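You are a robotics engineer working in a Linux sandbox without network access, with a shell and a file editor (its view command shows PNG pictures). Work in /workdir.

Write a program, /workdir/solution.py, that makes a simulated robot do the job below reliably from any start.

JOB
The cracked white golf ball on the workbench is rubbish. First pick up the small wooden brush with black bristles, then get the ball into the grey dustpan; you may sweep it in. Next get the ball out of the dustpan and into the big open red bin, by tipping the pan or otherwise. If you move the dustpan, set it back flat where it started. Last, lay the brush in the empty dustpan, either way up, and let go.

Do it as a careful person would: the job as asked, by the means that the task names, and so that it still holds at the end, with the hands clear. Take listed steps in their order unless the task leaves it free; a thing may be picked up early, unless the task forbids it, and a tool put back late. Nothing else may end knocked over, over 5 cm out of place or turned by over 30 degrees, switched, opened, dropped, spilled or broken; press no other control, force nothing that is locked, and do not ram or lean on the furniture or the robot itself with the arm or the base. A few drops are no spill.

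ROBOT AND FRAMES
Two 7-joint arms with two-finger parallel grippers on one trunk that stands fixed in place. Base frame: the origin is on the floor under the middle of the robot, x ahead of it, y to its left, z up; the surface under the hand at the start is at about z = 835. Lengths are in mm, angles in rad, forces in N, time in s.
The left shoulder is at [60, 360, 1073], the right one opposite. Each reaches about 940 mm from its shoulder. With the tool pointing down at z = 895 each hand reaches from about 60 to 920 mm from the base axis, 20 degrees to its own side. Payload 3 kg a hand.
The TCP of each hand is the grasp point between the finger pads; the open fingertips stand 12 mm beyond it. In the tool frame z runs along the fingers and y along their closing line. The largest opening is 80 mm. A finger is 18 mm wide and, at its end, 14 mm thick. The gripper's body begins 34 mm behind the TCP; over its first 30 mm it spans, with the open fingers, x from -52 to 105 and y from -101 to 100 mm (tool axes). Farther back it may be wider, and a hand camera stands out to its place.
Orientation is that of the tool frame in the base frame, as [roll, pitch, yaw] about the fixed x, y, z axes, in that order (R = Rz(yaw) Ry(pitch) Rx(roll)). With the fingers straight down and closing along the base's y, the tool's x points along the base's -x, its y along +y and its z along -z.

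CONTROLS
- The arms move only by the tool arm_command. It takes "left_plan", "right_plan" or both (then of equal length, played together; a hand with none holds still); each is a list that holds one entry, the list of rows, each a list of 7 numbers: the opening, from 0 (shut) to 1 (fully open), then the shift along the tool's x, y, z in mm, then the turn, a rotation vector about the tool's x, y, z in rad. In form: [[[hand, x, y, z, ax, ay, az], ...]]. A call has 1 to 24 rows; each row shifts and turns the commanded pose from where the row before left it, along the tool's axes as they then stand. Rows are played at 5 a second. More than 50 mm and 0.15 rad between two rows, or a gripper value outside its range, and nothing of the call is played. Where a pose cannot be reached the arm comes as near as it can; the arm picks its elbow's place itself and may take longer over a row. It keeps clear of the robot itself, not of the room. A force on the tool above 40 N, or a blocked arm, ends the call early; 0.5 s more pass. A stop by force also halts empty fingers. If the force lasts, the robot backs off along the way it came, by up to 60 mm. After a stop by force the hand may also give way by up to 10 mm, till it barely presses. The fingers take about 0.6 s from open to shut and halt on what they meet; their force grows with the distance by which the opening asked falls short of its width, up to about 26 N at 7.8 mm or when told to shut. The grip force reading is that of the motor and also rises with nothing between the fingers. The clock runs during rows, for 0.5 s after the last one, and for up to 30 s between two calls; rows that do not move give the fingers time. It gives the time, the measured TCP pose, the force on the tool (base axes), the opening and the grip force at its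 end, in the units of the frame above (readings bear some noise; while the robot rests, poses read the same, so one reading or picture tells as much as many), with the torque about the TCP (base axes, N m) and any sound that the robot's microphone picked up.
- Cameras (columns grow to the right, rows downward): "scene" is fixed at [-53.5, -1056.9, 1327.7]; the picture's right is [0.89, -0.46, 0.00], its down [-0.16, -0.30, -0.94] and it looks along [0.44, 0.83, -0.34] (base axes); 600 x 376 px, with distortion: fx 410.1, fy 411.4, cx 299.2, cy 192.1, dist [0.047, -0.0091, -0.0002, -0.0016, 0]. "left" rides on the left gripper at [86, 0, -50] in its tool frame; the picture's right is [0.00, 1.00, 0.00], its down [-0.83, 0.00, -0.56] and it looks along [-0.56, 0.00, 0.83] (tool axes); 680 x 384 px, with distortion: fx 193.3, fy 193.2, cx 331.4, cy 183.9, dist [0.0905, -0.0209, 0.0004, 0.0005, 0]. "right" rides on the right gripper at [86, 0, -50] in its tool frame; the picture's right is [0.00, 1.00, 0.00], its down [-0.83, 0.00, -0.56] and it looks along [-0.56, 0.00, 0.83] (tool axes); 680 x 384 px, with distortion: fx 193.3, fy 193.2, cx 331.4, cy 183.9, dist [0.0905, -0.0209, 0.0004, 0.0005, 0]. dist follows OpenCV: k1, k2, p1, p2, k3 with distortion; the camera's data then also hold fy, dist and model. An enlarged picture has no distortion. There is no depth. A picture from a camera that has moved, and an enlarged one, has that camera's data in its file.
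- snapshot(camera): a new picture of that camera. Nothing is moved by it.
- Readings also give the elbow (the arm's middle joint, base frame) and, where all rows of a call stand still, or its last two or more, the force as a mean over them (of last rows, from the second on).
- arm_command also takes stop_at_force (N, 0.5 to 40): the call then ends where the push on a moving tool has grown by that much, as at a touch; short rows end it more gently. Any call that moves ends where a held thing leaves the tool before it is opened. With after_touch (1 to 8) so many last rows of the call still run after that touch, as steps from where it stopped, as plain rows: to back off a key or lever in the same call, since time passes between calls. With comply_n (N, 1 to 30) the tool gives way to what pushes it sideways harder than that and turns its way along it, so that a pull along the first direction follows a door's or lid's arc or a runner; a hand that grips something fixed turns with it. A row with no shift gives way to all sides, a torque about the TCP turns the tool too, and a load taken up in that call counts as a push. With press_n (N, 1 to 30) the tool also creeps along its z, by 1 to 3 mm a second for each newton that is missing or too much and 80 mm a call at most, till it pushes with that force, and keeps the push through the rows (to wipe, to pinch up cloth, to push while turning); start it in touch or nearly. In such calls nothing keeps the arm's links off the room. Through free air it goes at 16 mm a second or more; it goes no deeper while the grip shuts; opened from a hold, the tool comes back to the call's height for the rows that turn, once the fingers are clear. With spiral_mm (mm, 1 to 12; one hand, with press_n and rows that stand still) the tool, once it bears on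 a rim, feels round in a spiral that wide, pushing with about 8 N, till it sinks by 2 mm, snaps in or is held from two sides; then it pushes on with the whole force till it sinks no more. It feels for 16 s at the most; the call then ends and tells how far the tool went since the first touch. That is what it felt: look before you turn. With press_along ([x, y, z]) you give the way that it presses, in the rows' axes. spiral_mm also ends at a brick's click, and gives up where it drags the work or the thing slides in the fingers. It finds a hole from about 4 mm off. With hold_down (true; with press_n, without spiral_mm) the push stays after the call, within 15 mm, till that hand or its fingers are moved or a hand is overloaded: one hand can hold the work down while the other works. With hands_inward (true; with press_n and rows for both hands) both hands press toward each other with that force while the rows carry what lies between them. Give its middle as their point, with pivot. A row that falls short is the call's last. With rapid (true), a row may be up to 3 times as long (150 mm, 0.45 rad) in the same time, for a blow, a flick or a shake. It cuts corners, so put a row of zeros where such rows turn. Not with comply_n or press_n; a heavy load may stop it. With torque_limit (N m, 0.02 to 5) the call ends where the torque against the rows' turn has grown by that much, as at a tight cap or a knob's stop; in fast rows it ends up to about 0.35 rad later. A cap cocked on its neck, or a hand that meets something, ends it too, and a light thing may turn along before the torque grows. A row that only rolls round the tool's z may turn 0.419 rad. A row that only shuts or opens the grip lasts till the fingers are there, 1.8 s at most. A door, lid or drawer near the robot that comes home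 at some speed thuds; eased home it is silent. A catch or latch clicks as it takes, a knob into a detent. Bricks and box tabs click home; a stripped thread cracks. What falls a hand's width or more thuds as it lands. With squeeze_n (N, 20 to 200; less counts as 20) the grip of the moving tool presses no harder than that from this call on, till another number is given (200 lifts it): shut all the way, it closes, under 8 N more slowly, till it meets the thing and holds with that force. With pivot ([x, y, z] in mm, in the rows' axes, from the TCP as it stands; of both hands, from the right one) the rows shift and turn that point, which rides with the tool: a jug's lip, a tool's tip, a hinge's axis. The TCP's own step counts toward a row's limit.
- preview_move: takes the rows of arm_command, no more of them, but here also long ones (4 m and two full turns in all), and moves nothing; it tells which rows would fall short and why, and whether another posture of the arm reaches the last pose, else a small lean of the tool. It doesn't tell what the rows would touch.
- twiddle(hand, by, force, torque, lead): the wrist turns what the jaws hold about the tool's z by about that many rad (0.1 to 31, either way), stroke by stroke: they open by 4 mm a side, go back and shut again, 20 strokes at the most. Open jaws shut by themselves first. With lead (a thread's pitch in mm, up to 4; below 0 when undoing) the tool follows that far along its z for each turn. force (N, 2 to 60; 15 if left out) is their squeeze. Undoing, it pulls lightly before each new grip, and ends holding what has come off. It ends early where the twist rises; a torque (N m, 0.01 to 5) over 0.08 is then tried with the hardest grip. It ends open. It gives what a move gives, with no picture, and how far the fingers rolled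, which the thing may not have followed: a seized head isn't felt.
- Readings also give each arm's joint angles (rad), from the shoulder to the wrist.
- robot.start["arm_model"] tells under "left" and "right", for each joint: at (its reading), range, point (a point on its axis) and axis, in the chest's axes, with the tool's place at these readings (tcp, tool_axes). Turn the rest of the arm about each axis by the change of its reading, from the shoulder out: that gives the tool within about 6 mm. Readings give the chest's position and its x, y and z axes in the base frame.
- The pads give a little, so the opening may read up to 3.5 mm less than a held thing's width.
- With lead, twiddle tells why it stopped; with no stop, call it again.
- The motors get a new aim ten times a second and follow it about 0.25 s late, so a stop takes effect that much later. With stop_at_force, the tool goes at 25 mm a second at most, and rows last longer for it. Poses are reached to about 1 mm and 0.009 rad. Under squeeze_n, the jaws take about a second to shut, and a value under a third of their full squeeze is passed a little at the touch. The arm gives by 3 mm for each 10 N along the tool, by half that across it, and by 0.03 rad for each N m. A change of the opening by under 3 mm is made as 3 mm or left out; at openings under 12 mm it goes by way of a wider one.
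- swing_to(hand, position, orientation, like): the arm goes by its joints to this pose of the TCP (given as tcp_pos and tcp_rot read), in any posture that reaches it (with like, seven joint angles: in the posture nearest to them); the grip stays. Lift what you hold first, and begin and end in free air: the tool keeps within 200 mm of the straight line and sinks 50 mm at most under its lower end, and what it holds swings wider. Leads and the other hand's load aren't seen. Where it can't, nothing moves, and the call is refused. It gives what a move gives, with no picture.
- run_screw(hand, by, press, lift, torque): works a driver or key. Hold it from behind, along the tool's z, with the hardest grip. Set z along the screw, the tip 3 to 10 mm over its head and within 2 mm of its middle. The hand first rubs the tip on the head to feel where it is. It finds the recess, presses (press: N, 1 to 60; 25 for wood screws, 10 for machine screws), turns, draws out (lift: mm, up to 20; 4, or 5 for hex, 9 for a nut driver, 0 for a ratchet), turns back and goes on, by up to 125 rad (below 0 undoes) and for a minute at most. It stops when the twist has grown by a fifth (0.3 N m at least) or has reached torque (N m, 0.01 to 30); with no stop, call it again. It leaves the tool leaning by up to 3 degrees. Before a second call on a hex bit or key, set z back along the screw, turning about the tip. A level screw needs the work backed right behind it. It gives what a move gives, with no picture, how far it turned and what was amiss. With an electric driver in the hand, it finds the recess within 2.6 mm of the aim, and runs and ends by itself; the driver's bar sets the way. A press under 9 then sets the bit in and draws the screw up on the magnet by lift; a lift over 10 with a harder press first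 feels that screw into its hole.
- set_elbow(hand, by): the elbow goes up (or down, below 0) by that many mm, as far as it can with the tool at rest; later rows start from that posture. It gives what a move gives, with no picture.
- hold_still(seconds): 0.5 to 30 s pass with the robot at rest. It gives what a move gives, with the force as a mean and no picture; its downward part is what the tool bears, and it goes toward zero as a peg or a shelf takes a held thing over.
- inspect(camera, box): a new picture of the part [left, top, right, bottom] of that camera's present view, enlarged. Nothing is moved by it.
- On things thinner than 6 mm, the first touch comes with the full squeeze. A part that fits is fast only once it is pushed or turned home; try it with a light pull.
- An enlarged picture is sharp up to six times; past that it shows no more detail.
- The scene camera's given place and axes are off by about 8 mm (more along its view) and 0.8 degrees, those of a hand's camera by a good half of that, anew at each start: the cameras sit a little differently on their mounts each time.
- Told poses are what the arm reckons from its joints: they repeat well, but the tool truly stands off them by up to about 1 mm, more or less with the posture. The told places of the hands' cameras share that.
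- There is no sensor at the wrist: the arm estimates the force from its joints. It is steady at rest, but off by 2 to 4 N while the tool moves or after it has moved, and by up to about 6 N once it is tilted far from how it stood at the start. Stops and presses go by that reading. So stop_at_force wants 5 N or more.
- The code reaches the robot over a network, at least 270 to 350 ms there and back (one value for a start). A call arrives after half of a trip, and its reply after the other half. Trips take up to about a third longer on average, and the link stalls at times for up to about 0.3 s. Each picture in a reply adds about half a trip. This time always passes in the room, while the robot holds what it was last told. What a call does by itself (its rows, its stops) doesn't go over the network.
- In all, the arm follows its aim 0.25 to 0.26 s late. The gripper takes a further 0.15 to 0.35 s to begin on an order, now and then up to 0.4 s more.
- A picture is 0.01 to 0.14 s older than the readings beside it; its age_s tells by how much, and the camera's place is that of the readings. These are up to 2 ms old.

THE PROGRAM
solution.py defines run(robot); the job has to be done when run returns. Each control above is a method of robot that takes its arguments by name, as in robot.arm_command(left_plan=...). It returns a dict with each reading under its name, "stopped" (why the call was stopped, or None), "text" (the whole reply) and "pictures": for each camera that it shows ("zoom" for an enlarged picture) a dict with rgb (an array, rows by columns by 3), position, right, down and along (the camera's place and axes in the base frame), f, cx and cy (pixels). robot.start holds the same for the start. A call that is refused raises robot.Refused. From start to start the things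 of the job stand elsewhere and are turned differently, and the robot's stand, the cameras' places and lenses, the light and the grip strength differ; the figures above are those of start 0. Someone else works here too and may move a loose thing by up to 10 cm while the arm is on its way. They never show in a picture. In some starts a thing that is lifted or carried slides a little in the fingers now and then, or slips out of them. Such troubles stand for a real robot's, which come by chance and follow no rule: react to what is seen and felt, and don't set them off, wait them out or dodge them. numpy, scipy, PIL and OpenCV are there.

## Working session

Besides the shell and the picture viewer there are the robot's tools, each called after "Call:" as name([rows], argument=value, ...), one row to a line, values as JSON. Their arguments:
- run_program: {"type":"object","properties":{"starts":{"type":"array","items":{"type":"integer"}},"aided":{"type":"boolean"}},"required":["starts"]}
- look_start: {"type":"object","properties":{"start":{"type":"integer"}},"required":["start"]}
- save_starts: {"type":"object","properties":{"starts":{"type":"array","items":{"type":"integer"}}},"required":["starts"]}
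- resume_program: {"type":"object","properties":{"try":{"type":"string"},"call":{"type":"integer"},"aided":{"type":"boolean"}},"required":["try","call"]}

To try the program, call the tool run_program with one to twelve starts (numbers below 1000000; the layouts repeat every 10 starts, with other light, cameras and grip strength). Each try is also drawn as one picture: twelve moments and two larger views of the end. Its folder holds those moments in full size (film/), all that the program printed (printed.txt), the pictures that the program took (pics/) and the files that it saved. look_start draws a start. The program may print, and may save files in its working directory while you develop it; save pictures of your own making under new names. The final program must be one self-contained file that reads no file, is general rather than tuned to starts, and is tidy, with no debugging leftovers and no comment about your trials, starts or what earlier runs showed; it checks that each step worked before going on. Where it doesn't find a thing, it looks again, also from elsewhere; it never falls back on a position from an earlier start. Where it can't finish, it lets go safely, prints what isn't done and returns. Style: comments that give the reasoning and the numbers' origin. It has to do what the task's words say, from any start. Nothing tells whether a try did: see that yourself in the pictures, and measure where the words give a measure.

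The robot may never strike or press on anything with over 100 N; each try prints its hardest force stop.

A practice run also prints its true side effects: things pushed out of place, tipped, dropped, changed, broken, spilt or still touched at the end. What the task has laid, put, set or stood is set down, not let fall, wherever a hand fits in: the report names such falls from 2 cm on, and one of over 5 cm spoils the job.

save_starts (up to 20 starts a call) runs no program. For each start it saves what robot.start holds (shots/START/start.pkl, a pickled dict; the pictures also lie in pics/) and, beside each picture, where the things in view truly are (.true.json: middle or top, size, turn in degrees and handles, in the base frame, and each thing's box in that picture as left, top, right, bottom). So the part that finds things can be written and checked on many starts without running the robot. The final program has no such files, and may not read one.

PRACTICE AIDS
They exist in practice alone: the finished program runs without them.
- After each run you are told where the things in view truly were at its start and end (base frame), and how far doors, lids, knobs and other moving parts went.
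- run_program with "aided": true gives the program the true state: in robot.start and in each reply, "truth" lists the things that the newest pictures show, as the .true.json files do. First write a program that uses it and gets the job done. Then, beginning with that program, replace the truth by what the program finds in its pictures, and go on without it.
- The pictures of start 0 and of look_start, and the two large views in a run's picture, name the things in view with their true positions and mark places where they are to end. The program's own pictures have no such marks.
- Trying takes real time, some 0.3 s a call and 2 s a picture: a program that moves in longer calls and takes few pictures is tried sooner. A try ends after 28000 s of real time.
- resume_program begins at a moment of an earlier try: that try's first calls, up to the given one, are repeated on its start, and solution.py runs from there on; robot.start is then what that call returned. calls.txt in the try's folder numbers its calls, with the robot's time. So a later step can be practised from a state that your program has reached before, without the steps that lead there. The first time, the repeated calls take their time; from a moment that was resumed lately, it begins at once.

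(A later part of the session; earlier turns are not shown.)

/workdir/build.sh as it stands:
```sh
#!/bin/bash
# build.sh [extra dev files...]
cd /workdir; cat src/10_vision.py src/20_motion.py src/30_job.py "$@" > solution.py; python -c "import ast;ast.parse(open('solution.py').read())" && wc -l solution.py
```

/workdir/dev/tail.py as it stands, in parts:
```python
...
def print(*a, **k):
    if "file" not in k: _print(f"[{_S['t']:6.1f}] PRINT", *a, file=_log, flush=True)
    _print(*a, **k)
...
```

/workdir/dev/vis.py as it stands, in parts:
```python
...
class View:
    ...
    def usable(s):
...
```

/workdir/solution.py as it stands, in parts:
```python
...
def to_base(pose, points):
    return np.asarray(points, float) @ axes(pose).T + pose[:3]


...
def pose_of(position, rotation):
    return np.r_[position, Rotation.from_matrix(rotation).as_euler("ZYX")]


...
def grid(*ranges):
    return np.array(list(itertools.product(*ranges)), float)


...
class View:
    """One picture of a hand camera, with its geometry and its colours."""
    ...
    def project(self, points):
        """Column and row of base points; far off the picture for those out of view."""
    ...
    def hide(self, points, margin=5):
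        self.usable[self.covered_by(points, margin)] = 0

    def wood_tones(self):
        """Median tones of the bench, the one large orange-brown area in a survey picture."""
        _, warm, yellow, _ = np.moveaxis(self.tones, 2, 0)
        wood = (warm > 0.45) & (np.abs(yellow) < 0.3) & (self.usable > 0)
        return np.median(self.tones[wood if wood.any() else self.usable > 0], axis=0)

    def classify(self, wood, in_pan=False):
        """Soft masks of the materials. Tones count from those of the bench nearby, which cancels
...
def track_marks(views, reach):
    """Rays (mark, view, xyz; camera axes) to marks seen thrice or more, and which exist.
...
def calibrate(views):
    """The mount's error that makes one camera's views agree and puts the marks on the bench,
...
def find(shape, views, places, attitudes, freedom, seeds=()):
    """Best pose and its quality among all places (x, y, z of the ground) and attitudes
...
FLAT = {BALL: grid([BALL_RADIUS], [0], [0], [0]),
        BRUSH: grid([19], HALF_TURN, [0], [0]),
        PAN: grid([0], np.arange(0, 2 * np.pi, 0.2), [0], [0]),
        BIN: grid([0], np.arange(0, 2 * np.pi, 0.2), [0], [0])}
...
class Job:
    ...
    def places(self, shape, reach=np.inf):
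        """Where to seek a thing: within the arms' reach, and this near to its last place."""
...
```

View /tmp/m6342.png

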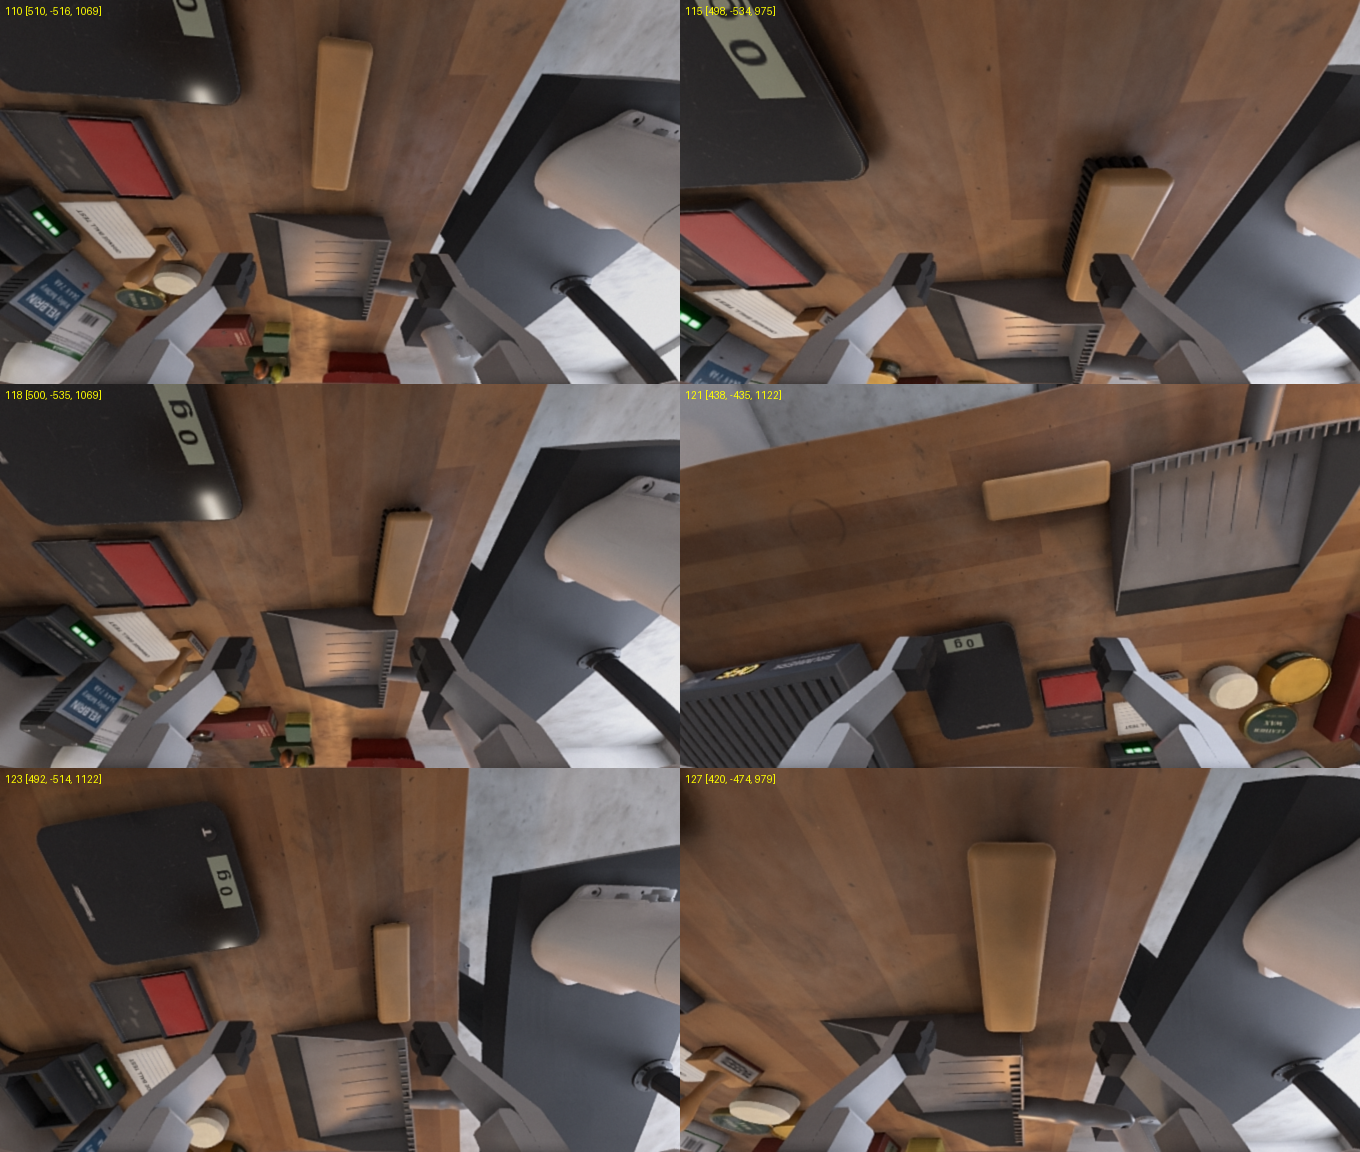

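Call:
run_program(starts=[20010,20121,20232,20343,20454,20565,20676,20787,20898,20909,21015,21126])

```text
start 20010: the program ran to its end; ended at 222 s after 98 calls; force stops 0; side effects: none; picture: runs/029_start20010/film.png
truly, at the start (base frame, mm): shoe brush middle [365.0, -611.0, 854.0], turned -61.0 degrees; cracked golf ball middle [558.0, 28.0, 856.0], turned -101.0 degrees; dustpan top [500.0, -180.0, 840.0], turned 0.0 degrees; red bin middle [405.0, 377.0, 913.0], turned 2.0 degrees; tester lever middle [894.0, 80.0, 1089.0], turned to -0.0 degrees (shut 0.0, open 88.0); sponge middle [625.0, 120.0, 851.0]; used-ball tray middle [665.0, 300.0, 849.0], turned -90.0 degrees; used golf ball middle [690.0, 320.0, 860.0], turned -20.0 degrees; used golf ball middle [643.0, 354.0, 860.0], turned -90.0 degrees
truly, at the end (base frame, mm): shoe brush middle [512.0, -182.0, 858.0], turned 90.0 degrees; cracked golf ball middle [431.0, 383.0, 862.0], turned -129.0 degrees; dustpan top [500.0, -180.0, 840.0], turned 0.0 degrees; red bin middle [405.0, 377.0, 913.0], turned 2.0 degrees; dustpan middle [462.0, -180.0, 867.0], turned 0.0 degrees; used golf ball middle [643.0, 354.0, 860.0], turned -90.0 degrees
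truly, parts that move: tester lever turns from 0 (shut) to 88 (open) degrees: -0 at the start, -0 to -0 on the way, -0 at the end; ball washer lid turns from 0 (shut) to 105 (open) degrees: -0 at the start, -0 to -0 on the way, -0 at the end; ball washer crank turns from 0 (shut) to 360 (open) degrees: -0 at the start, -0 to -0 on the way, -0 at the end; bench scale tare button slides from 0 (shut) to 2 (open) mm: -0 at the start, -0 to -0 on the way, -0 at the end; top right drawer slides from 0 (shut) to 400 (open) mm: 0 at the start, 0 to 0 on the way, 0 at the end; dryer dial turns from 0 (shut) to 180 (open) degrees: 0 at the start, 0 to 0 on the way, 0 at the end; top left drawer slides from 0 (shut) to 400 (open) mm: 0 at the start, 0 to 0 on the way, 0 at the end; second left drawer slides from 0 (shut) to 400 (open) mm: 0 at the start, 0 to 0 on the way, 0 at the end
The job is done.

start 20121: the program ran to its end; ended at 214 s after 98 calls; force stops 0; side effects: none; picture: runs/029_start20121/film.png
truly, at the start (base frame, mm): shoe brush middle [336.0, -625.0, 854.0], turned -33.0 degrees; cracked golf ball middle [349.0, 47.0, 856.0], turned -67.0 degrees; dustpan top [450.0, -230.0, 840.0], turned 0.0 degrees; red bin middle [410.0, 351.0, 913.0], turned 0.0 degrees; tester lever middle [844.0, 30.0, 1089.0], turned to -0.0 degrees (shut 0.0, open 88.0); sponge middle [575.0, 70.0, 851.0]; ball sleeve middle [935.0, 95.0, 1440.0], turned 0.0 degrees; ball sleeve middle [935.0, 150.0, 1440.0], turned 0.0 degrees; used golf ball middle [640.0, 270.0, 860.0], turned -20.0 degrees; used-ball tray middle [615.0, 250.0, 849.0], turned -90.0 degrees; used golf ball middle [593.0, 304.0, 860.0], turned -90.0 degrees
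truly, at the end (base frame, mm): shoe brush middle [461.0, -228.0, 858.0], turned 90.0 degrees; cracked golf ball middle [437.0, 357.0, 862.0], turned 7.0 degrees; dustpan top [450.0, -230.0, 840.0], turned 0.0 degrees; red bin middle [410.0, 351.0, 913.0], turned 0.0 degrees; dustpan middle [412.0, -230.0, 867.0], turned 0.0 degrees; used golf ball middle [593.0, 304.0, 860.0], turned -90.0 degrees; used golf ball middle [640.0, 270.0, 860.0], turned -20.0 degrees; used-ball tray middle [615.0, 250.0, 849.0], turned -90.0 degrees; ball washer lid middle [705.0, 470.0, 923.0], turned to -0.0 degrees (shut 0.0, open 105.0)
truly, parts that move: tester lever turns from 0 (shut) to 88 (open) degrees: -0 at the start, -0 to -0 on the way, -0 at the end; ball washer lid turns from 0 (shut) to 105 (open) degrees: -0 at the start, -0 to -0 on the way, -0 at the end; ball washer crank turns from 0 (shut) to 360 (open) degrees: -0 at the start, -0 to -0 on the way, -0 at the end; top left drawer slides from 0 (shut) to 400 (open) mm: 0 at the start, 0 to 0 on the way, 0 at the end; bench scale tare button slides from 0 (shut) to 2 (open) mm: -0 at the start, -0 to -0 on the way, -0 at the end; top right drawer slides from 0 (shut) to 400 (open) mm: 0 at the start, 0 to 0 on the way, 0 at the end; second right drawer slides from 0 (shut) to 400 (open) mm: 0 at the start, 0 to 0 on the way, 0 at the end; left bench door turns from 0 (shut) to 100 (open) degrees: 0 at the start, 0 to 0 on the way, 0 at the end
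The job is done.

start 20232: the program ran to its end; ended at 209 s after 98 calls; force stops 0; side effects: none; picture: runs/029_start20232/film.png
truly, at the start (base frame, mm): shoe brush middle [481.0, -533.0, 854.0], turned -76.0 degrees; cracked golf ball middle [525.0, 70.0, 856.0], turned -47.0 degrees; dustpan top [500.0, -180.0, 840.0], turned 0.0 degrees; red bin middle [396.0, 373.0, 913.0], turned 0.0 degrees
truly, at the end (base frame, mm): shoe brush middle [512.0, -181.0, 858.0], turned -90.0 degrees; cracked golf ball middle [423.0, 380.0, 862.0], turned -47.0 degrees; dustpan top [500.0, -180.0, 840.0], turned 0.0 degrees; red bin middle [396.0, 373.0, 913.0], turned 0.0 degrees; dustpan middle [462.0, -180.0, 867.0], turned 0.0 degrees; used golf ball middle [643.0, 354.0, 860.0], turned -90.0 degrees
truly, parts that move: tester lever turns from 0 (shut) to 88 (open) degrees: -0 at the start, -0 to -0 on the way, -0 at the end; ball washer lid turns from 0 (shut) to 105 (open) degrees: -0 at the start, -0 to -0 on the way, -0 at the end; ball washer crank turns from 0 (shut) to 360 (open) degrees: -0 at the start, -0 to -0 on the way, -0 at the end; bench scale tare button slides from 0 (shut) to 2 (open) mm: -0 at the start, -0 to -0 on the way, -0 at the end; top right drawer slides from 0 (shut) to 400 (open) mm: 0 at the start, 0 to 0 on the way, 0 at the end; second right drawer slides from 0 (shut) to 400 (open) mm: 0 at the start, 0 to 0 on the way, 0 at the end; top left drawer slides from 0 (shut) to 400 (open) mm: 0 at the start, 0 to 0 on the way, 0 at the end; second left drawer slides from 0 (shut) to 400 (open) mm: 0 at the start, 0 to 0 on the way, 0 at the end
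The job is done.

start 20343: the program ran to its end; ended at 288 s after 137 calls; force stops 0; side effects: none; picture: runs/029_start20343/film.png
truly, at the start (base frame, mm): shoe brush middle [449.0, -582.0, 854.0], turned 34.0 degrees; cracked golf ball middle [608.0, 10.0, 856.0], turned 163.0 degrees; dustpan top [550.0, -180.0, 840.0], turned 0.0 degrees; red bin middle [499.0, 429.0, 913.0], turned 4.0 degrees; sponge middle [675.0, 120.0, 851.0]
truly, at the end (base frame, mm): shoe brush middle [561.0, -182.0, 858.0], turned 90.0 degrees; cracked golf ball middle [521.0, 439.0, 862.0], turned -88.0 degrees; dustpan top [550.0, -180.0, 840.0], turned 0.0 degrees; red bin middle [499.0, 429.0, 913.0], turned 4.0 degrees; dustpan middle [512.0, -180.0, 867.0], turned 0.0 degrees
truly, parts that move: ball washer lid turns from 0 (shut) to 105 (open) degrees: -0 at the start, -0 to -0 on the way, -0 at the end; ball washer crank turns from 0 (shut) to 360 (open) degrees: -0 at the start, -0 to -0 on the way, -0 at the end; bench scale tare button slides from 0 (shut) to 2 (open) mm: -0 at the start, -0 to -0 on the way, -0 at the end; top right drawer slides from 0 (shut) to 400 (open) mm: 0 at the start, 0 to 0 on the way, 0 at the end; second right drawer slides from 0 (shut) to 400 (open) mm: 0 at the start, 0 to 0 on the way, 0 at the end; dryer dial turns from 0 (shut) to 180 (open) degrees: 0 at the start, 0 to 0 on the way, 0 at the end; tester lever turns from 0 (shut) to 88 (open) degrees: -0 at the start, -0 to -0 on the way, -0 at the end; top left drawer slides from 0 (shut) to 400 (open) mm: 0 at the start, 0 to 0 on the way, 0 at the end
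Trouble: the brush slipped out of the right hand
Trouble: the brush slipped out of the right hand
Trouble: the brush slipped out of the right hand
The job is done.

start 20454: the program ran to its end; ended at 216 s after 98 calls; force stops 0; side effects: none; picture: runs/029_start20454/film.png
truly, at the start (base frame, mm): shoe brush middle [385.0, -400.0, 854.0], turned 167.0 degrees; cracked golf ball middle [388.0, 7.0, 856.0], turned 109.0 degrees; dustpan top [450.0, -180.0, 840.0], turned 0.0 degrees; red bin middle [352.0, 425.0, 913.0], turned 5.0 degrees; tester lever middle [844.0, 80.0, 1089.0], turned to -0.0 degrees (shut 0.0, open 88.0); used golf ball middle [640.0, 320.0, 860.0], turned -20.0 degrees; used golf ball middle [593.0, 354.0, 860.0], turned -90.0 degrees; dustpan middle [412.0, -180.0, 867.0], turned 0.0 degrees; used-ball tray middle [615.0, 300.0, 849.0], turned -90.0 degrees; sponge middle [575.0, 120.0, 851.0]; lid middle [950.0, 310.0, 1045.0], turned -90.0 degrees
truly, at the end (base frame, mm): shoe brush middle [463.0, -181.0, 858.0], turned -90.0 degrees; cracked golf ball middle [378.0, 434.0, 862.0], turned -156.0 degrees; dustpan top [450.0, -180.0, 840.0], turned 0.0 degrees; red bin middle [352.0, 425.0, 913.0], turned 5.0 degrees; used golf ball middle [593.0, 354.0, 860.0], turned -90.0 degrees; dustpan middle [412.0, -180.0, 867.0], turned 0.0 degrees; used golf ball middle [640.0, 320.0, 860.0], turned -20.0 degrees; used-ball tray middle [615.0, 300.0, 849.0], turned -90.0 degrees
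truly, parts that move: tester lever turns from 0 (shut) to 88 (open) degrees: -0 at the start, -0 to -0 on the way, -0 at the end; ball washer lid turns from 0 (shut) to 105 (open) degrees: -0 at the start, -0 to -0 on the way, -0 at the end; ball washer crank turns from 0 (shut) to 360 (open) degrees: -0 at the start, -0 to -0 on the way, -0 at the end; bench scale tare button slides from 0 (shut) to 2 (open) mm: -0 at the start, -0 to -0 on the way, -0 at the end
The job is done.

start 20565: the program ran to its end; ended at 273 s after 118 calls; force stops 0; side effects: none; picture: runs/029_start20565/film.png
truly, at the start (base frame, mm): shoe brush middle [490.0, -387.0, 854.0], turned 150.0 degrees; cracked golf ball middle [426.0, 76.0, 856.0], turned -106.0 degrees; dustpan top [488.0, -135.0, 840.0], turned -176.0 degrees; red bin middle [510.0, 401.0, 913.0], turned 0.0 degrees; tester lever middle [944.0, 80.0, 1089.0], turned to -0.0 degrees (shut 0.0, open 88.0); sponge middle [675.0, 120.0, 851.0]; used golf ball middle [693.0, 354.0, 860.0], turned -90.0 degrees; used golf ball middle [740.0, 320.0, 860.0], turned -20.0 degrees; used-ball tray middle [715.0, 300.0, 849.0], turned -90.0 degrees; dustpan middle [526.0, -132.0, 867.0], turned -176.0 degrees
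truly, at the end (base frame, mm): shoe brush middle [475.0, -135.0, 858.0], turned -86.0 degrees; cracked golf ball middle [537.0, 405.0, 862.0], turned -26.0 degrees; dustpan top [488.0, -134.0, 840.0], turned -176.0 degrees; red bin middle [510.0, 401.0, 913.0], turned 0.0 degrees; dustpan middle [526.0, -132.0, 867.0], turned -176.0 degrees
truly, parts that move: tester lever turns from 0 (shut) to 88 (open) degrees: -0 at the start, -0 to -0 on the way, -0 at the end; ball washer lid turns from 0 (shut) to 105 (open) degrees: -0 at the start, -0 to -0 on the way, -0 at the end; ball washer crank turns from 0 (shut) to 360 (open) degrees: -0 at the start, -0 to -0 on the way, -0 at the end; bench scale tare button slides from 0 (shut) to 2 (open) mm: -0 at the start, -0 to -0 on the way, -0 at the end; top left drawer slides from 0 (shut) to 400 (open) mm: 0 at the start, 0 to 0 on the way, 0 at the end; right bench door turns from 0 (shut) to 100 (open) degrees: 0 at the start, 0 to 0 on the way, 0 at the end; left bench door turns from 0 (shut) to 100 (open) degrees: 0 at the start, 0 to 0 on the way, 0 at the end; second left drawer slides from 0 (shut) to 400 (open) mm: 0 at the start, 0 to 0 on the way, 0 at the end
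The job is done.

start 20676: the program ran to its end; ended at 259 s after 124 calls; force stops 0; side effects: none; picture: runs/029_start20676/film.png
truly, at the start (base frame, mm): shoe brush middle [459.0, -519.0, 854.0], turned -53.0 degrees; cracked golf ball middle [480.0, 117.0, 856.0], turned -127.0 degrees; dustpan top [524.0, -171.0, 840.0], turned -36.0 degrees; red bin middle [425.0, 384.0, 913.0], turned -4.0 degrees; dustpan middle [493.0, -149.0, 867.0], turned -36.0 degrees; sponge middle [625.0, 120.0, 851.0]
truly, at the end (base frame, mm): shoe brush middle [534.0, -178.0, 858.0], turned 54.0 degrees; cracked golf ball middle [453.0, 387.0, 862.0], turned -138.0 degrees; dustpan top [524.0, -171.0, 840.0], turned -36.0 degrees; red bin middle [425.0, 384.0, 913.0], turned -4.0 degrees; dustpan middle [493.0, -149.0, 867.0], turned -36.0 degrees; used golf ball middle [643.0, 354.0, 860.0], turned -90.0 degrees
truly, parts that move: tester lever turns from 0 (shut) to 88 (open) degrees: -0 at the start, -0 to -0 on the way, -0 at the end; ball washer lid turns from 0 (shut) to 105 (open) degrees: -0 at the start, -0 to -0 on the way, -0 at the end; ball washer crank turns from 0 (shut) to 360 (open) degrees: -0 at the start, -0 to -0 on the way, -0 at the end; bench scale tare button slides from 0 (shut) to 2 (open) mm: -0 at the start, -0 to -0 on the way, -0 at the end; top left drawer slides from 0 (shut) to 400 (open) mm: 0 at the start, 0 to 0 on the way, 0 at the end; second left drawer slides from 0 (shut) to 400 (open) mm: 0 at the start, 0 to 0 on the way, 0 at the end; right bench door turns from 0 (shut) to 100 (open) degrees: 0 at the start, 0 to 0 on the way, 0 at the end
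Trouble: the brush slipped out of the right hand
Trouble: the brush slipped out of the right hand
The job is done.

start 20787: the program ran to its end; ended at 219 s after 98 calls; force stops 0; side effects: none; picture: runs/029_start20787/film.png
truly, at the start (base frame, mm): shoe brush middle [474.0, -348.0, 854.0], turned 120.0 degrees; cracked golf ball middle [460.0, 160.0, 856.0], turned -150.0 degrees; dustpan top [500.0, -130.0, 840.0], turned 0.0 degrees; red bin middle [460.0, 451.0, 913.0], turned 0.0 degrees; tester lever middle [894.0, 130.0, 1089.0], turned to -0.0 degrees (shut 0.0, open 88.0); sponge middle [625.0, 170.0, 851.0]; used golf ball middle [690.0, 370.0, 860.0], turned -20.0 degrees; used golf ball middle [643.0, 404.0, 860.0], turned -90.0 degrees; used-ball tray middle [665.0, 350.0, 849.0], turned -90.0 degrees; lid middle [1000.0, 360.0, 1045.0], turned -90.0 degrees; dustpan middle [462.0, -130.0, 867.0], turned 0.0 degrees
truly, at the end (base frame, mm): shoe brush middle [510.0, -130.0, 858.0], turned 90.0 degrees; cracked golf ball middle [485.0, 457.0, 862.0], turned -74.0 degrees; dustpan top [500.0, -130.0, 840.0], turned 0.0 degrees; red bin middle [460.0, 451.0, 913.0], turned 0.0 degrees; dustpan middle [462.0, -130.0, 867.0], turned 0.0 degrees; used golf ball middle [643.0, 404.0, 860.0], turned -90.0 degrees
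truly, parts that move: tester lever turns from 0 (shut) to 88 (open) degrees: -0 at the start, -0 to -0 on the way, -0 at the end; ball washer lid turns from 0 (shut) to 105 (open) degrees: -0 at the start, -0 to -0 on the way, -0 at the end; ball washer crank turns from 0 (shut) to 360 (open) degrees: -0 at the start, -0 to -0 on the way, -0 at the end; bench scale tare button slides from 0 (shut) to 2 (open) mm: -0 at the start, -0 to -0 on the way, -0 at the end
The job is done.

start 20898: the program ran to its end; ended at 219 s after 102 calls; force stops 0; side effects: none; picture: runs/029_start20898/film.png
truly, at the start (base frame, mm): shoe brush middle [472.0, -576.0, 854.0], turned 158.0 degrees; cracked golf ball middle [515.0, 34.0, 856.0], turned 109.0 degrees; dustpan top [550.0, -130.0, 840.0], turned 0.0 degrees; red bin middle [463.0, 496.0, 913.0], turned 13.0 degrees; sponge middle [675.0, 170.0, 851.0]; tester lever middle [944.0, 130.0, 1089.0], turned to -0.0 degrees (shut 0.0, open 88.0); used golf ball middle [693.0, 404.0, 860.0], turned -90.0 degrees; used golf ball middle [740.0, 370.0, 860.0], turned -20.0 degrees; used-ball tray middle [715.0, 350.0, 849.0], turned -90.0 degrees
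truly, at the end (base frame, mm): shoe brush middle [562.0, -130.0, 858.0], turned -90.0 degrees; cracked golf ball middle [491.0, 510.0, 862.0], turned -163.0 degrees; dustpan top [550.0, -130.0, 840.0], turned 0.0 degrees; red bin middle [463.0, 496.0, 913.0], turned 13.0 degrees; dustpan middle [512.0, -130.0, 867.0], turned 0.0 degrees
truly, parts that move: tester lever turns from 0 (shut) to 88 (open) degrees: -0 at the start, -0 to -0 on the way, -0 at the end; ball washer lid turns from 0 (shut) to 105 (open) degrees: -0 at the start, -0 to -0 on the way, -0 at the end; bench scale tare button slides from 0 (shut) to 2 (open) mm: -0 at the start, -0 to -0 on the way, -0 at the end; top right drawer slides from 0 (shut) to 400 (open) mm: 0 at the start, 0 to 0 on the way, 0 at the end; dryer dial turns from 0 (shut) to 180 (open) degrees: 0 at the start, 0 to 0 on the way, 0 at the end; second right drawer slides from 0 (shut) to 400 (open) mm: 0 at the start, 0 to 0 on the way, 0 at the end; top left drawer slides from 0 (shut) to 400 (open) mm: 0 at the start, 0 to 0 on the way, 0 at the end; ball washer crank turns from 0 (shut) to 360 (open) degrees: -0 at the start, -0 to -0 on the way, -0 at the end
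The job is done.

start 20909: the program ran to its end; ended at 219 s after 98 calls; force stops 0; side effects: none; picture: runs/029_start20909/film.png
truly, at the start (base frame, mm): shoe brush middle [443.0, -586.0, 854.0], turned 21.0 degrees; cracked golf ball middle [384.0, 106.0, 856.0], turned 72.0 degrees; dustpan top [497.0, -120.0, 840.0], turned 81.0 degrees; red bin middle [496.0, 426.0, 913.0], turned -11.0 degrees; sponge middle [675.0, 170.0, 851.0]; dustpan middle [491.0, -157.0, 867.0], turned 81.0 degrees
truly, at the end (base frame, mm): shoe brush middle [499.0, -106.0, 858.0], turned -9.0 degrees; cracked golf ball middle [526.0, 428.0, 862.0], turned 128.0 degrees; dustpan top [497.0, -120.0, 840.0], turned 81.0 degrees; red bin middle [496.0, 426.0, 913.0], turned -11.0 degrees; dustpan middle [491.0, -157.0, 867.0], turned 81.0 degrees
truly, parts that move: tester lever turns from 0 (shut) to 88 (open) degrees: -0 at the start, -0 to -0 on the way, -0 at the end; ball washer lid turns from 0 (shut) to 105 (open) degrees: -0 at the start, -0 to -0 on the way, -0 at the end; bench scale tare button slides from 0 (shut) to 2 (open) mm: -0 at the start, -0 to -0 on the way, -0 at the end; top right drawer slides from 0 (shut) to 400 (open) mm: 0 at the start, 0 to 0 on the way, 0 at the end; dryer dial turns from 0 (shut) to 180 (open) degrees: 0 at the start, 0 to 0 on the way, 0 at the end; second right drawer slides from 0 (shut) to 400 (open) mm: 0 at the start, 0 to 0 on the way, 0 at the end; left bench door turns from 0 (shut) to 100 (open) degrees: 0 at the start, 0 to 0 on the way, 0 at the end; top left drawer slides from 0 (shut) to 400 (open) mm: 0 at the start, 0 to 0 on the way, 0 at the end
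The job is done.

start 21015: the program ran to its end; ended at 226 s after 98 calls; force stops 0; side effects: none; picture: runs/029_start21015/film.png
truly, at the start (base frame, mm): shoe brush middle [490.0, -387.0, 854.0], turned 150.0 degrees; cracked golf ball middle [426.0, 76.0, 856.0], turned -106.0 degrees; dustpan top [488.0, -135.0, 840.0], turned -176.0 degrees; red bin middle [510.0, 401.0, 913.0], turned 0.0 degrees; used golf ball middle [693.0, 354.0, 860.0], turned -90.0 degrees; used golf ball middle [740.0, 320.0, 860.0], turned -20.0 degrees; used-ball tray middle [715.0, 300.0, 849.0], turned -90.0 degrees; sponge middle [675.0, 120.0, 851.0]; dustpan middle [526.0, -132.0, 867.0], turned -176.0 degrees; tester lever middle [944.0, 80.0, 1089.0], turned to -0.0 degrees (shut 0.0, open 88.0)
truly, at the end (base frame, mm): shoe brush middle [474.0, -135.0, 858.0], turned -85.0 degrees; cracked golf ball middle [538.0, 408.0, 862.0], turned 3.0 degrees; dustpan top [488.0, -135.0, 840.0], turned -176.0 degrees; red bin middle [510.0, 401.0, 913.0], turned 0.0 degrees; dustpan middle [526.0, -132.0, 867.0], turned -176.0 degrees
truly, parts that move: tester lever turns from 0 (shut) to 88 (open) degrees: -0 at the start, -0 to -0 on the way, -0 at the end; ball washer lid turns from 0 (shut) to 105 (open) degrees: -0 at the start, -0 to -0 on the way, -0 at the end; ball washer crank turns from 0 (shut) to 360 (open) degrees: -0 at the start, -0 to -0 on the way, -0 at the end; bench scale tare button slides from 0 (shut) to 2 (open) mm: -0 at the start, -0 to -0 on the way, -0 at the end; top left drawer slides from 0 (shut) to 400 (open) mm: 0 at the start, 0 to 0 on the way, 0 at the end
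The job is done.

start 21126: the program ran to its end; ended at 210 s after 98 calls; force stops 0; side effects: none; picture: runs/029_start21126/film.png
truly, at the start (base frame, mm): shoe brush middle [459.0, -519.0, 854.0], turned -53.0 degrees; cracked golf ball middle [480.0, 117.0, 856.0], turned -127.0 degrees; dustpan top [524.0, -171.0, 840.0], turned -36.0 degrees; red bin middle [425.0, 384.0, 913.0], turned -4.0 degrees; tester lever middle [894.0, 80.0, 1089.0], turned to -0.0 degrees (shut 0.0, open 88.0); sponge middle [625.0, 120.0, 851.0]; ball sleeve middle [985.0, 145.0, 1440.0], turned 0.0 degrees; ball sleeve middle [985.0, 200.0, 1440.0], turned 0.0 degrees; ball sleeve middle [985.0, 90.0, 1440.0], turned 0.0 degrees; used golf ball middle [690.0, 320.0, 860.0], turned -20.0 degrees; used-ball tray middle [665.0, 300.0, 849.0], turned -90.0 degrees; used golf ball middle [643.0, 354.0, 860.0], turned -90.0 degrees
truly, at the end (base frame, mm): shoe brush middle [533.0, -180.0, 858.0], turned 53.0 degrees; cracked golf ball middle [453.0, 390.0, 862.0], turned -137.0 degrees; dustpan top [524.0, -171.0, 840.0], turned -36.0 degrees; red bin middle [425.0, 384.0, 913.0], turned -4.0 degrees; dustpan middle [493.0, -149.0, 867.0], turned -36.0 degrees; used golf ball middle [643.0, 354.0, 860.0], turned -90.0 degrees
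truly, parts that move: tester lever turns from 0 (shut) to 88 (open) degrees: -0 at the start, -0 to -0 on the way, -0 at the end; ball washer lid turns from 0 (shut) to 105 (open) degrees: -0 at the start, -0 to -0 on the way, -0 at the end; ball washer crank turns from 0 (shut) to 360 (open) degrees: -0 at the start, -0 to -0 on the way, -0 at the end; bench scale tare button slides from 0 (shut) to 2 (open) mm: -0 at the start, -0 to -0 on the way, -0 at the end
The job is done.
```

```bash
cd /workdir && awk '{printf "%s:%s:%s  ", $1,$2,substr($4,1,4)}' runs/029_start20565/calls.txt; echo; echo; awk '{printf "%s:%s:%s  ", $1,$2,substr($4,1,4)}' runs/029_start21015/calls.txt; echo; ls runs/029_start20565/pics | grep png | tr '\n' ' '
```

```text
1:1.7:arm_  2:3.2:arm_  3:4.2:arm_  4:4.6:snap  5:7.5:arm_  6:7.8:snap  7:10.4:arm_  8:10.8:snap  9:14.2:arm_  10:14.6:snap  11:17.6:arm_  12:18.0:snap  13:21.2:arm_  14:21.5:snap  15:24.4:arm_  16:24.7:snap  17:27.2:arm_  18:27.5:snap  19:30.9:arm_  20:31.3:snap  21:34.4:arm_  22:34.7:snap  23:52.1:arm_  24:52.5:snap  25:55.3:arm_  26:55.7:snap  27:58.3:arm_  28:58.6:snap  29:62.2:arm_  30:62.6:snap  31:65.6:arm_  32:66.0:snap  33:67.8:arm_  34:68.2:snap  35:71.1:arm_  36:71.4:snap  37:73.9:arm_  38:74.2:snap  39:77.7:arm_  40:78.0:snap  41:81.1:arm_  42:81.5:snap  43:113.3:arm_  44:116.4:arm_  45:116.8:snap  46:118.5:prev  47:120.1:arm_  48:120.5:snap  49:122.0:prev  50:123.2:arm_  51:123.5:snap  52:128.9:arm_  53:131.0:arm_  54:132.7:arm_  55:136.0:arm_  56:137.2:arm_  57:140.1:arm_  58:140.4:snap  59:142.2:prev  60:145.9:arm_  61:146.2:snap  62:148.1:prev  63:149.3:arm_  64:149.7:snap  65:155.0:arm_  66:157.2:arm_  67:158.8:arm_  68:159.2:prev  69:165.1:arm_  70:166.9:arm_  71:167.3:snap  72:170.4:arm_  73:174.0:arm_  74:175.4:arm_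  75:177.3:arm_  76:178.9:arm_  77:179.3:snap  78:179.9:snap  79:181.4:arm_  80:182.5:arm_  81:182.8:snap  82:184.4:prev  83:186.1:arm_  84:186.5:snap  85:188.1:prev  86:189.4:arm_  87:189.7:snap  88:194.9:arm_  89:197.3:arm_  90:198.7:arm_  91:199.1:prev  92:205.1:arm_  93:210.8:arm_  94:214.8:arm_  95:215.1:snap  96:222.6:arm_  97:226.1:arm_  98:227.8:arm_  99:231.2:arm_  100:232.5:arm_  101:232.9:snap  102:233.6:snap  103:236.4:arm_  104:236.7:prev  105:242.4:arm_  106:246.1:arm_  107:246.4:snap  108:252.1:arm_  109:256.3:arm_  110:257.4:arm_  111:261.1:arm_  112:262.6:arm_  113:264.1:arm_  114:265.9:arm_  115:266.2:snap  116:267.6:snap  117:268.8:arm_  118:273.1:arm_  

1:1.5:arm_  2:3.2:arm_  3:4.3:arm_  4:4.7:snap  5:7.6:arm_  6:8.1:snap  7:10.7:arm_  8:11.0:snap  9:14.5:arm_  10:14.8:snap  11:18.0:arm_  12:18.3:snap  13:21.4:arm_  14:21.7:snap  15:24.6:arm_  16:24.9:snap  17:27.4:arm_  18:27.7:snap  19:31.2:arm_  20:31.6:snap  21:35.3:arm_  22:35.7:snap  23:63.1:arm_  24:66.2:arm_  25:66.5:snap  26:68.3:prev  27:70.0:arm_  28:70.4:snap  29:72.0:prev  30:74.1:arm_  31:74.4:snap  32:80.1:arm_  33:82.4:arm_  34:84.0:arm_  35:87.3:arm_  36:88.4:arm_  37:91.9:arm_  38:92.3:snap  39:94.0:prev  40:97.7:arm_  41:98.1:snap  42:99.9:prev  43:101.3:arm_  44:101.6:snap  45:106.8:arm_  46:108.8:arm_  47:110.5:arm_  48:110.9:prev  49:116.6:arm_  50:118.5:arm_  51:118.8:snap  52:121.9:arm_  53:125.5:arm_  54:127.0:arm_  55:128.9:arm_  56:130.6:arm_  57:130.9:snap  58:131.6:snap  59:133.0:arm_  60:134.3:arm_  61:134.8:snap  62:136.3:prev  63:138.8:arm_  64:139.1:snap  65:140.6:prev  66:141.9:arm_  67:142.2:snap  68:147.4:arm_  69:149.7:arm_  70:151.2:arm_  71:151.6:prev  72:157.5:arm_  73:163.2:arm_  74:166.9:arm_  75:167.3:snap  76:174.7:arm_  77:178.3:arm_  78:179.9:arm_  79:183.5:arm_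  80:184.8:arm_  81:185.1:snap  82:185.7:snap  83:188.4:arm_  84:188.8:prev  85:194.6:arm_  86:198.3:arm_  87:198.6:snap  88:204.4:arm_  89:208.6:arm_  90:209.8:arm_  91:213.2:arm_  92:214.7:arm_  93:216.2:arm_  94:218.1:arm_  95:218.4:snap  96:219.7:snap  97:221.1:arm_  98:225.4:arm_  
000_left.png 000_right.png 000_scene.png 004_left.png 007_left.png 009_left.png 012_left.png 014_left.png 017_right.png 019_right.png 022_right.png 024_right.png 027_right.png 030_left.png 032_left.png 035_left.png 037_left.png 040_left.png 042_right.png 045_right.png 047_right.png 050_right.png 052_right.png 056_right.png 060_right.png 063_right.png 072_left.png 076_left.png 079_left.png 088_left.png 095_left.png 096_left.png 099_left.png 103_left.png 106_left.png 116_left.png 123_left.png 124_left.png 130_left.png 140_right.png 141_right.png 
```

View /workdir/runs/029_start20565/film.png

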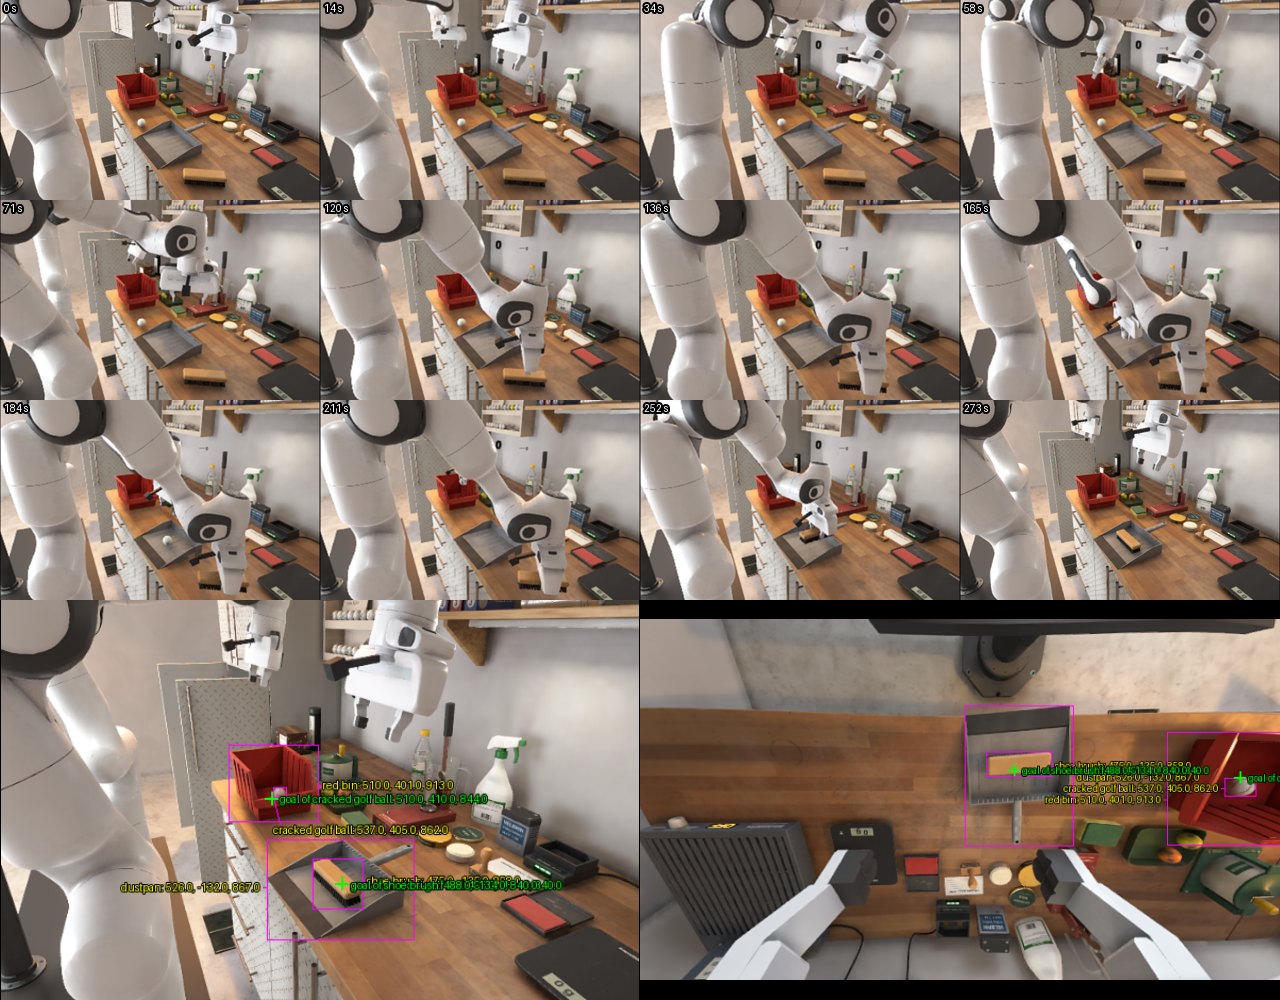

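```bash
cd /workdir && cat runs/029_start20565/pics/004_left.json && cat > dev/replay_survey.py <<'EOF'
import sys, json, glob, numpy as np, time
from PIL import Image
sys.path.insert(0, "/workdir")
import importlib.util
spec = importlib.util.spec_from_file_location("S", sys.argv[1]); S = importlib.util.module_from_spec(spec); spec.loader.exec_module(S)
np.set_printoptions(precision=1, suppress=True)
def load(f):
    j = json.load(open(f[:-4] + ".json")); j["rgb"] = np.array(Image.open(f).convert("RGB")); return j
def hand_pose(p):
    C = np.column_stack([p["right"], p["down"], p["along"]])
    Ct = np.column_stack([[0, 1, 0], [-0.83, 0, -0.56], [-0.56, 0, 0.83]]); Ct = Ct / np.linalg.norm(Ct, axis=0)
    R = S.Rotation.from_matrix(C @ Ct.T).as_matrix()
    return S.pose_of(np.array(p["position"]) - R @ [86, 0, -50], R @ S.FLIP)
def view(p, margin):
    v = S.View(p); pose = hand_pose(p); half = 40
    for side in (-1, 1):
        v.hide(S.to_base(pose, S.grid([-10, 10], [side * half, side * (half + 18)], [-12, 34])), margin)
    v.usable[int(v.project(S.to_base(pose, [[-33, 0, 34]]))[0, 1]) - 12:] = 0
    return v
for run in sys.argv[2:]:
    fs = [f for f in sorted(glob.glob(run + "/pics/*.png")) if "/000_" not in f][:10]
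    views = []; out = [run.split("/")[-1]]
    for hand in ("left", "right"):
        new = [view(load(f), 25) for f in fs if hand in f]
        n = [len(S.track_marks(new, 16)[0])]
        m = S.calibrate(new)
        out.append(f"{hand} marks {n[0]} " + ("FAILED" if m is None else f"{len(S.track_marks(new, 6)[0])}"))
        if m is not None:
            w = new[0].wood_tones()
            for v in new: v.classify(w)
            views += new
    class R: start = {}
    job = S.Job(R)
    for shape in (S.BIN, S.PAN, S.BRUSH, S.BALL):
        p, q = S.find(shape, views, job.places(shape), S.FLAT[shape], S.SLIDE)
        job.at[shape] = p
        out.append(f"{shape.name} {q:.2f} {p[:2]}")
    print(" | ".join(out), flush=True)
EOF
python dev/replay_survey.py solution.py runs/029_start20565 runs/029_start21015; nproc
```

```text
{"position": [377.7, 299.3, 1320.9], "right": [0.004, 1.0, -0.0021], "down": [0.9389, -0.003, 0.3441], "along": [0.3441, -0.0034, -0.9389], "f": 193.3, "cx": 331.4, "cy": 183.9, "fy": 193.2, "dist": [0.0905, -0.0209, 0.0004, 0.0005, 0], "model": "radial", "age_s": 0.027}029_start20565 | left marks 165 161 | right marks 337 344 | bin 0.86 [510.8 400.1] | dustpan 0.74 [ 486.1 -134.7] | brush 0.86 [ 490.  -386.4] | ball 0.70 [425.1  75.1]
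029_start21015 | left marks 133 132 | right marks 308 299 | bin 0.85 [510.8 402.3] | dustpan 0.75 [ 486.4 -133.4] | brush 0.83 [ 489.8 -385.2] | ball 0.75 [424.9  76.3]
2
```

```bash
cd /workdir && cp solution.py final_a7016.py && ./build.sh dev/tail.py
```

```text
1245 solution.py
```

Call:
run_program(starts=[20565])

```text
start 20565: the program ran to its end; ended at 275 s after 118 calls; force stops 0; side effects: none; picture: runs/030_start20565/film.png
truly, at the start (base frame, mm): shoe brush middle [490.0, -387.0, 854.0], turned 150.0 degrees; cracked golf ball middle [426.0, 76.0, 856.0], turned -106.0 degrees; dustpan top [488.0, -135.0, 840.0], turned -176.0 degrees; red bin middle [510.0, 401.0, 913.0], turned 0.0 degrees; tester lever middle [944.0, 80.0, 1089.0], turned to -0.0 degrees (shut 0.0, open 88.0); sponge middle [675.0, 120.0, 851.0]; used golf ball middle [693.0, 354.0, 860.0], turned -90.0 degrees; used golf ball middle [740.0, 320.0, 860.0], turned -20.0 degrees; used-ball tray middle [715.0, 300.0, 849.0], turned -90.0 degrees; dustpan middle [526.0, -132.0, 867.0], turned -176.0 degrees
truly, at the end (base frame, mm): shoe brush middle [474.0, -136.0, 858.0], turned -86.0 degrees; cracked golf ball middle [537.0, 407.0, 862.0], turned -27.0 degrees; dustpan top [488.0, -135.0, 840.0], turned -176.0 degrees; red bin middle [510.0, 401.0, 913.0], turned 0.0 degrees; dustpan middle [526.0, -132.0, 867.0], turned -176.0 degrees
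truly, parts that move: tester lever turns from 0 (shut) to 88 (open) degrees: -0 at the start, -0 to -0 on the way, -0 at the end; ball washer lid turns from 0 (shut) to 105 (open) degrees: -0 at the start, -0 to -0 on the way, -0 at the end; ball washer crank turns from 0 (shut) to 360 (open) degrees: -0 at the start, -0 to -0 on the way, -0 at the end; bench scale tare button slides from 0 (shut) to 2 (open) mm: -0 at the start, -0 to -0 on the way, -0 at the end; top left drawer slides from 0 (shut) to 400 (open) mm: 0 at the start, 0 to 0 on the way, 0 at the end; right bench door turns from 0 (shut) to 100 (open) degrees: 0 at the start, 0 to 0 on the way, 0 at the end; left bench door turns from 0 (shut) to 100 (open) degrees: 0 at the start, 0 to 0 on the way, 0 at the end; second left drawer slides from 0 (shut) to 400 (open) mm: 0 at the start, 0 to 0 on the way, 0 at the end
The job is done.
```

```bash
cd /workdir && ./build.sh && md5sum solution.py && grep -E "FIND|MOUNT" $(ls -d runs/*_start20565 | tail -1)/dev.log | head -14 | cut -c1-150
```

```text
1180 solution.py
a7016b657c59cd8324be4bc2e3043f06  solution.py
[  34.1] FIND bin v0-9 [510.5 400.1 835.   -0.3   0.    0. ] q=0.85  7.6s
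[  34.1] FIND dustpan v0-9 [ 471.5 -135.9  835.   184.3    0.     0. ] q=0.31  7.0s
[  82.1] FIND bin v0-19 [510.4 399.8 835.   -0.1   0.    0. ] q=0.82  12.6s
[  82.1] FIND dustpan v0-19 [ 486.1 -134.6  835.   184.4    0.     0. ] q=0.73  12.8s
[  82.1] FIND brush v0-19 [ 490.5 -386.5  854.   149.6    0.     0. ] q=0.82  13.3s
[  82.1] FIND ball v0-19 [424.8  75.  856.4   0.    0.    0. ] q=0.69  3.5s
[  82.1] MOUNT {'left': array([ 0.7, -1.4,  3.2]), 'right': array([-2.8,  3.7,  7. ])}
[ 117.4] FIND brush v20-20 [ 490.1 -386.2  854.   150.     0.     0. ] q=0.75  0.5s
[ 121.1] FIND brush v21-21 [ 490.1 -386.3  854.   150.     0.     0. ] q=0.81  0.3s
[ 124.2] FIND brush v22-22 [ 490.3 -386.2  854.   150.     0.     0. ] q=0.82  0.3s
[ 140.9] FIND ball v23-23 [426.3  74.8 856.4   0.    0.    0. ] q=0.91  0.1s
[ 146.7] FIND ball v24-24 [425.5  74.2 856.4   0.    0.    0. ] q=0.76  0.1s
[ 150.1] FIND ball v25-25 [425.5  74.4 856.4   0.    0.    0. ] q=0.80  0.1s
[ 179.6] FIND ball v27-27 [ 472.3 -137.5  860.9    4.4    0.     0. ] q=0.75  0.1s
```

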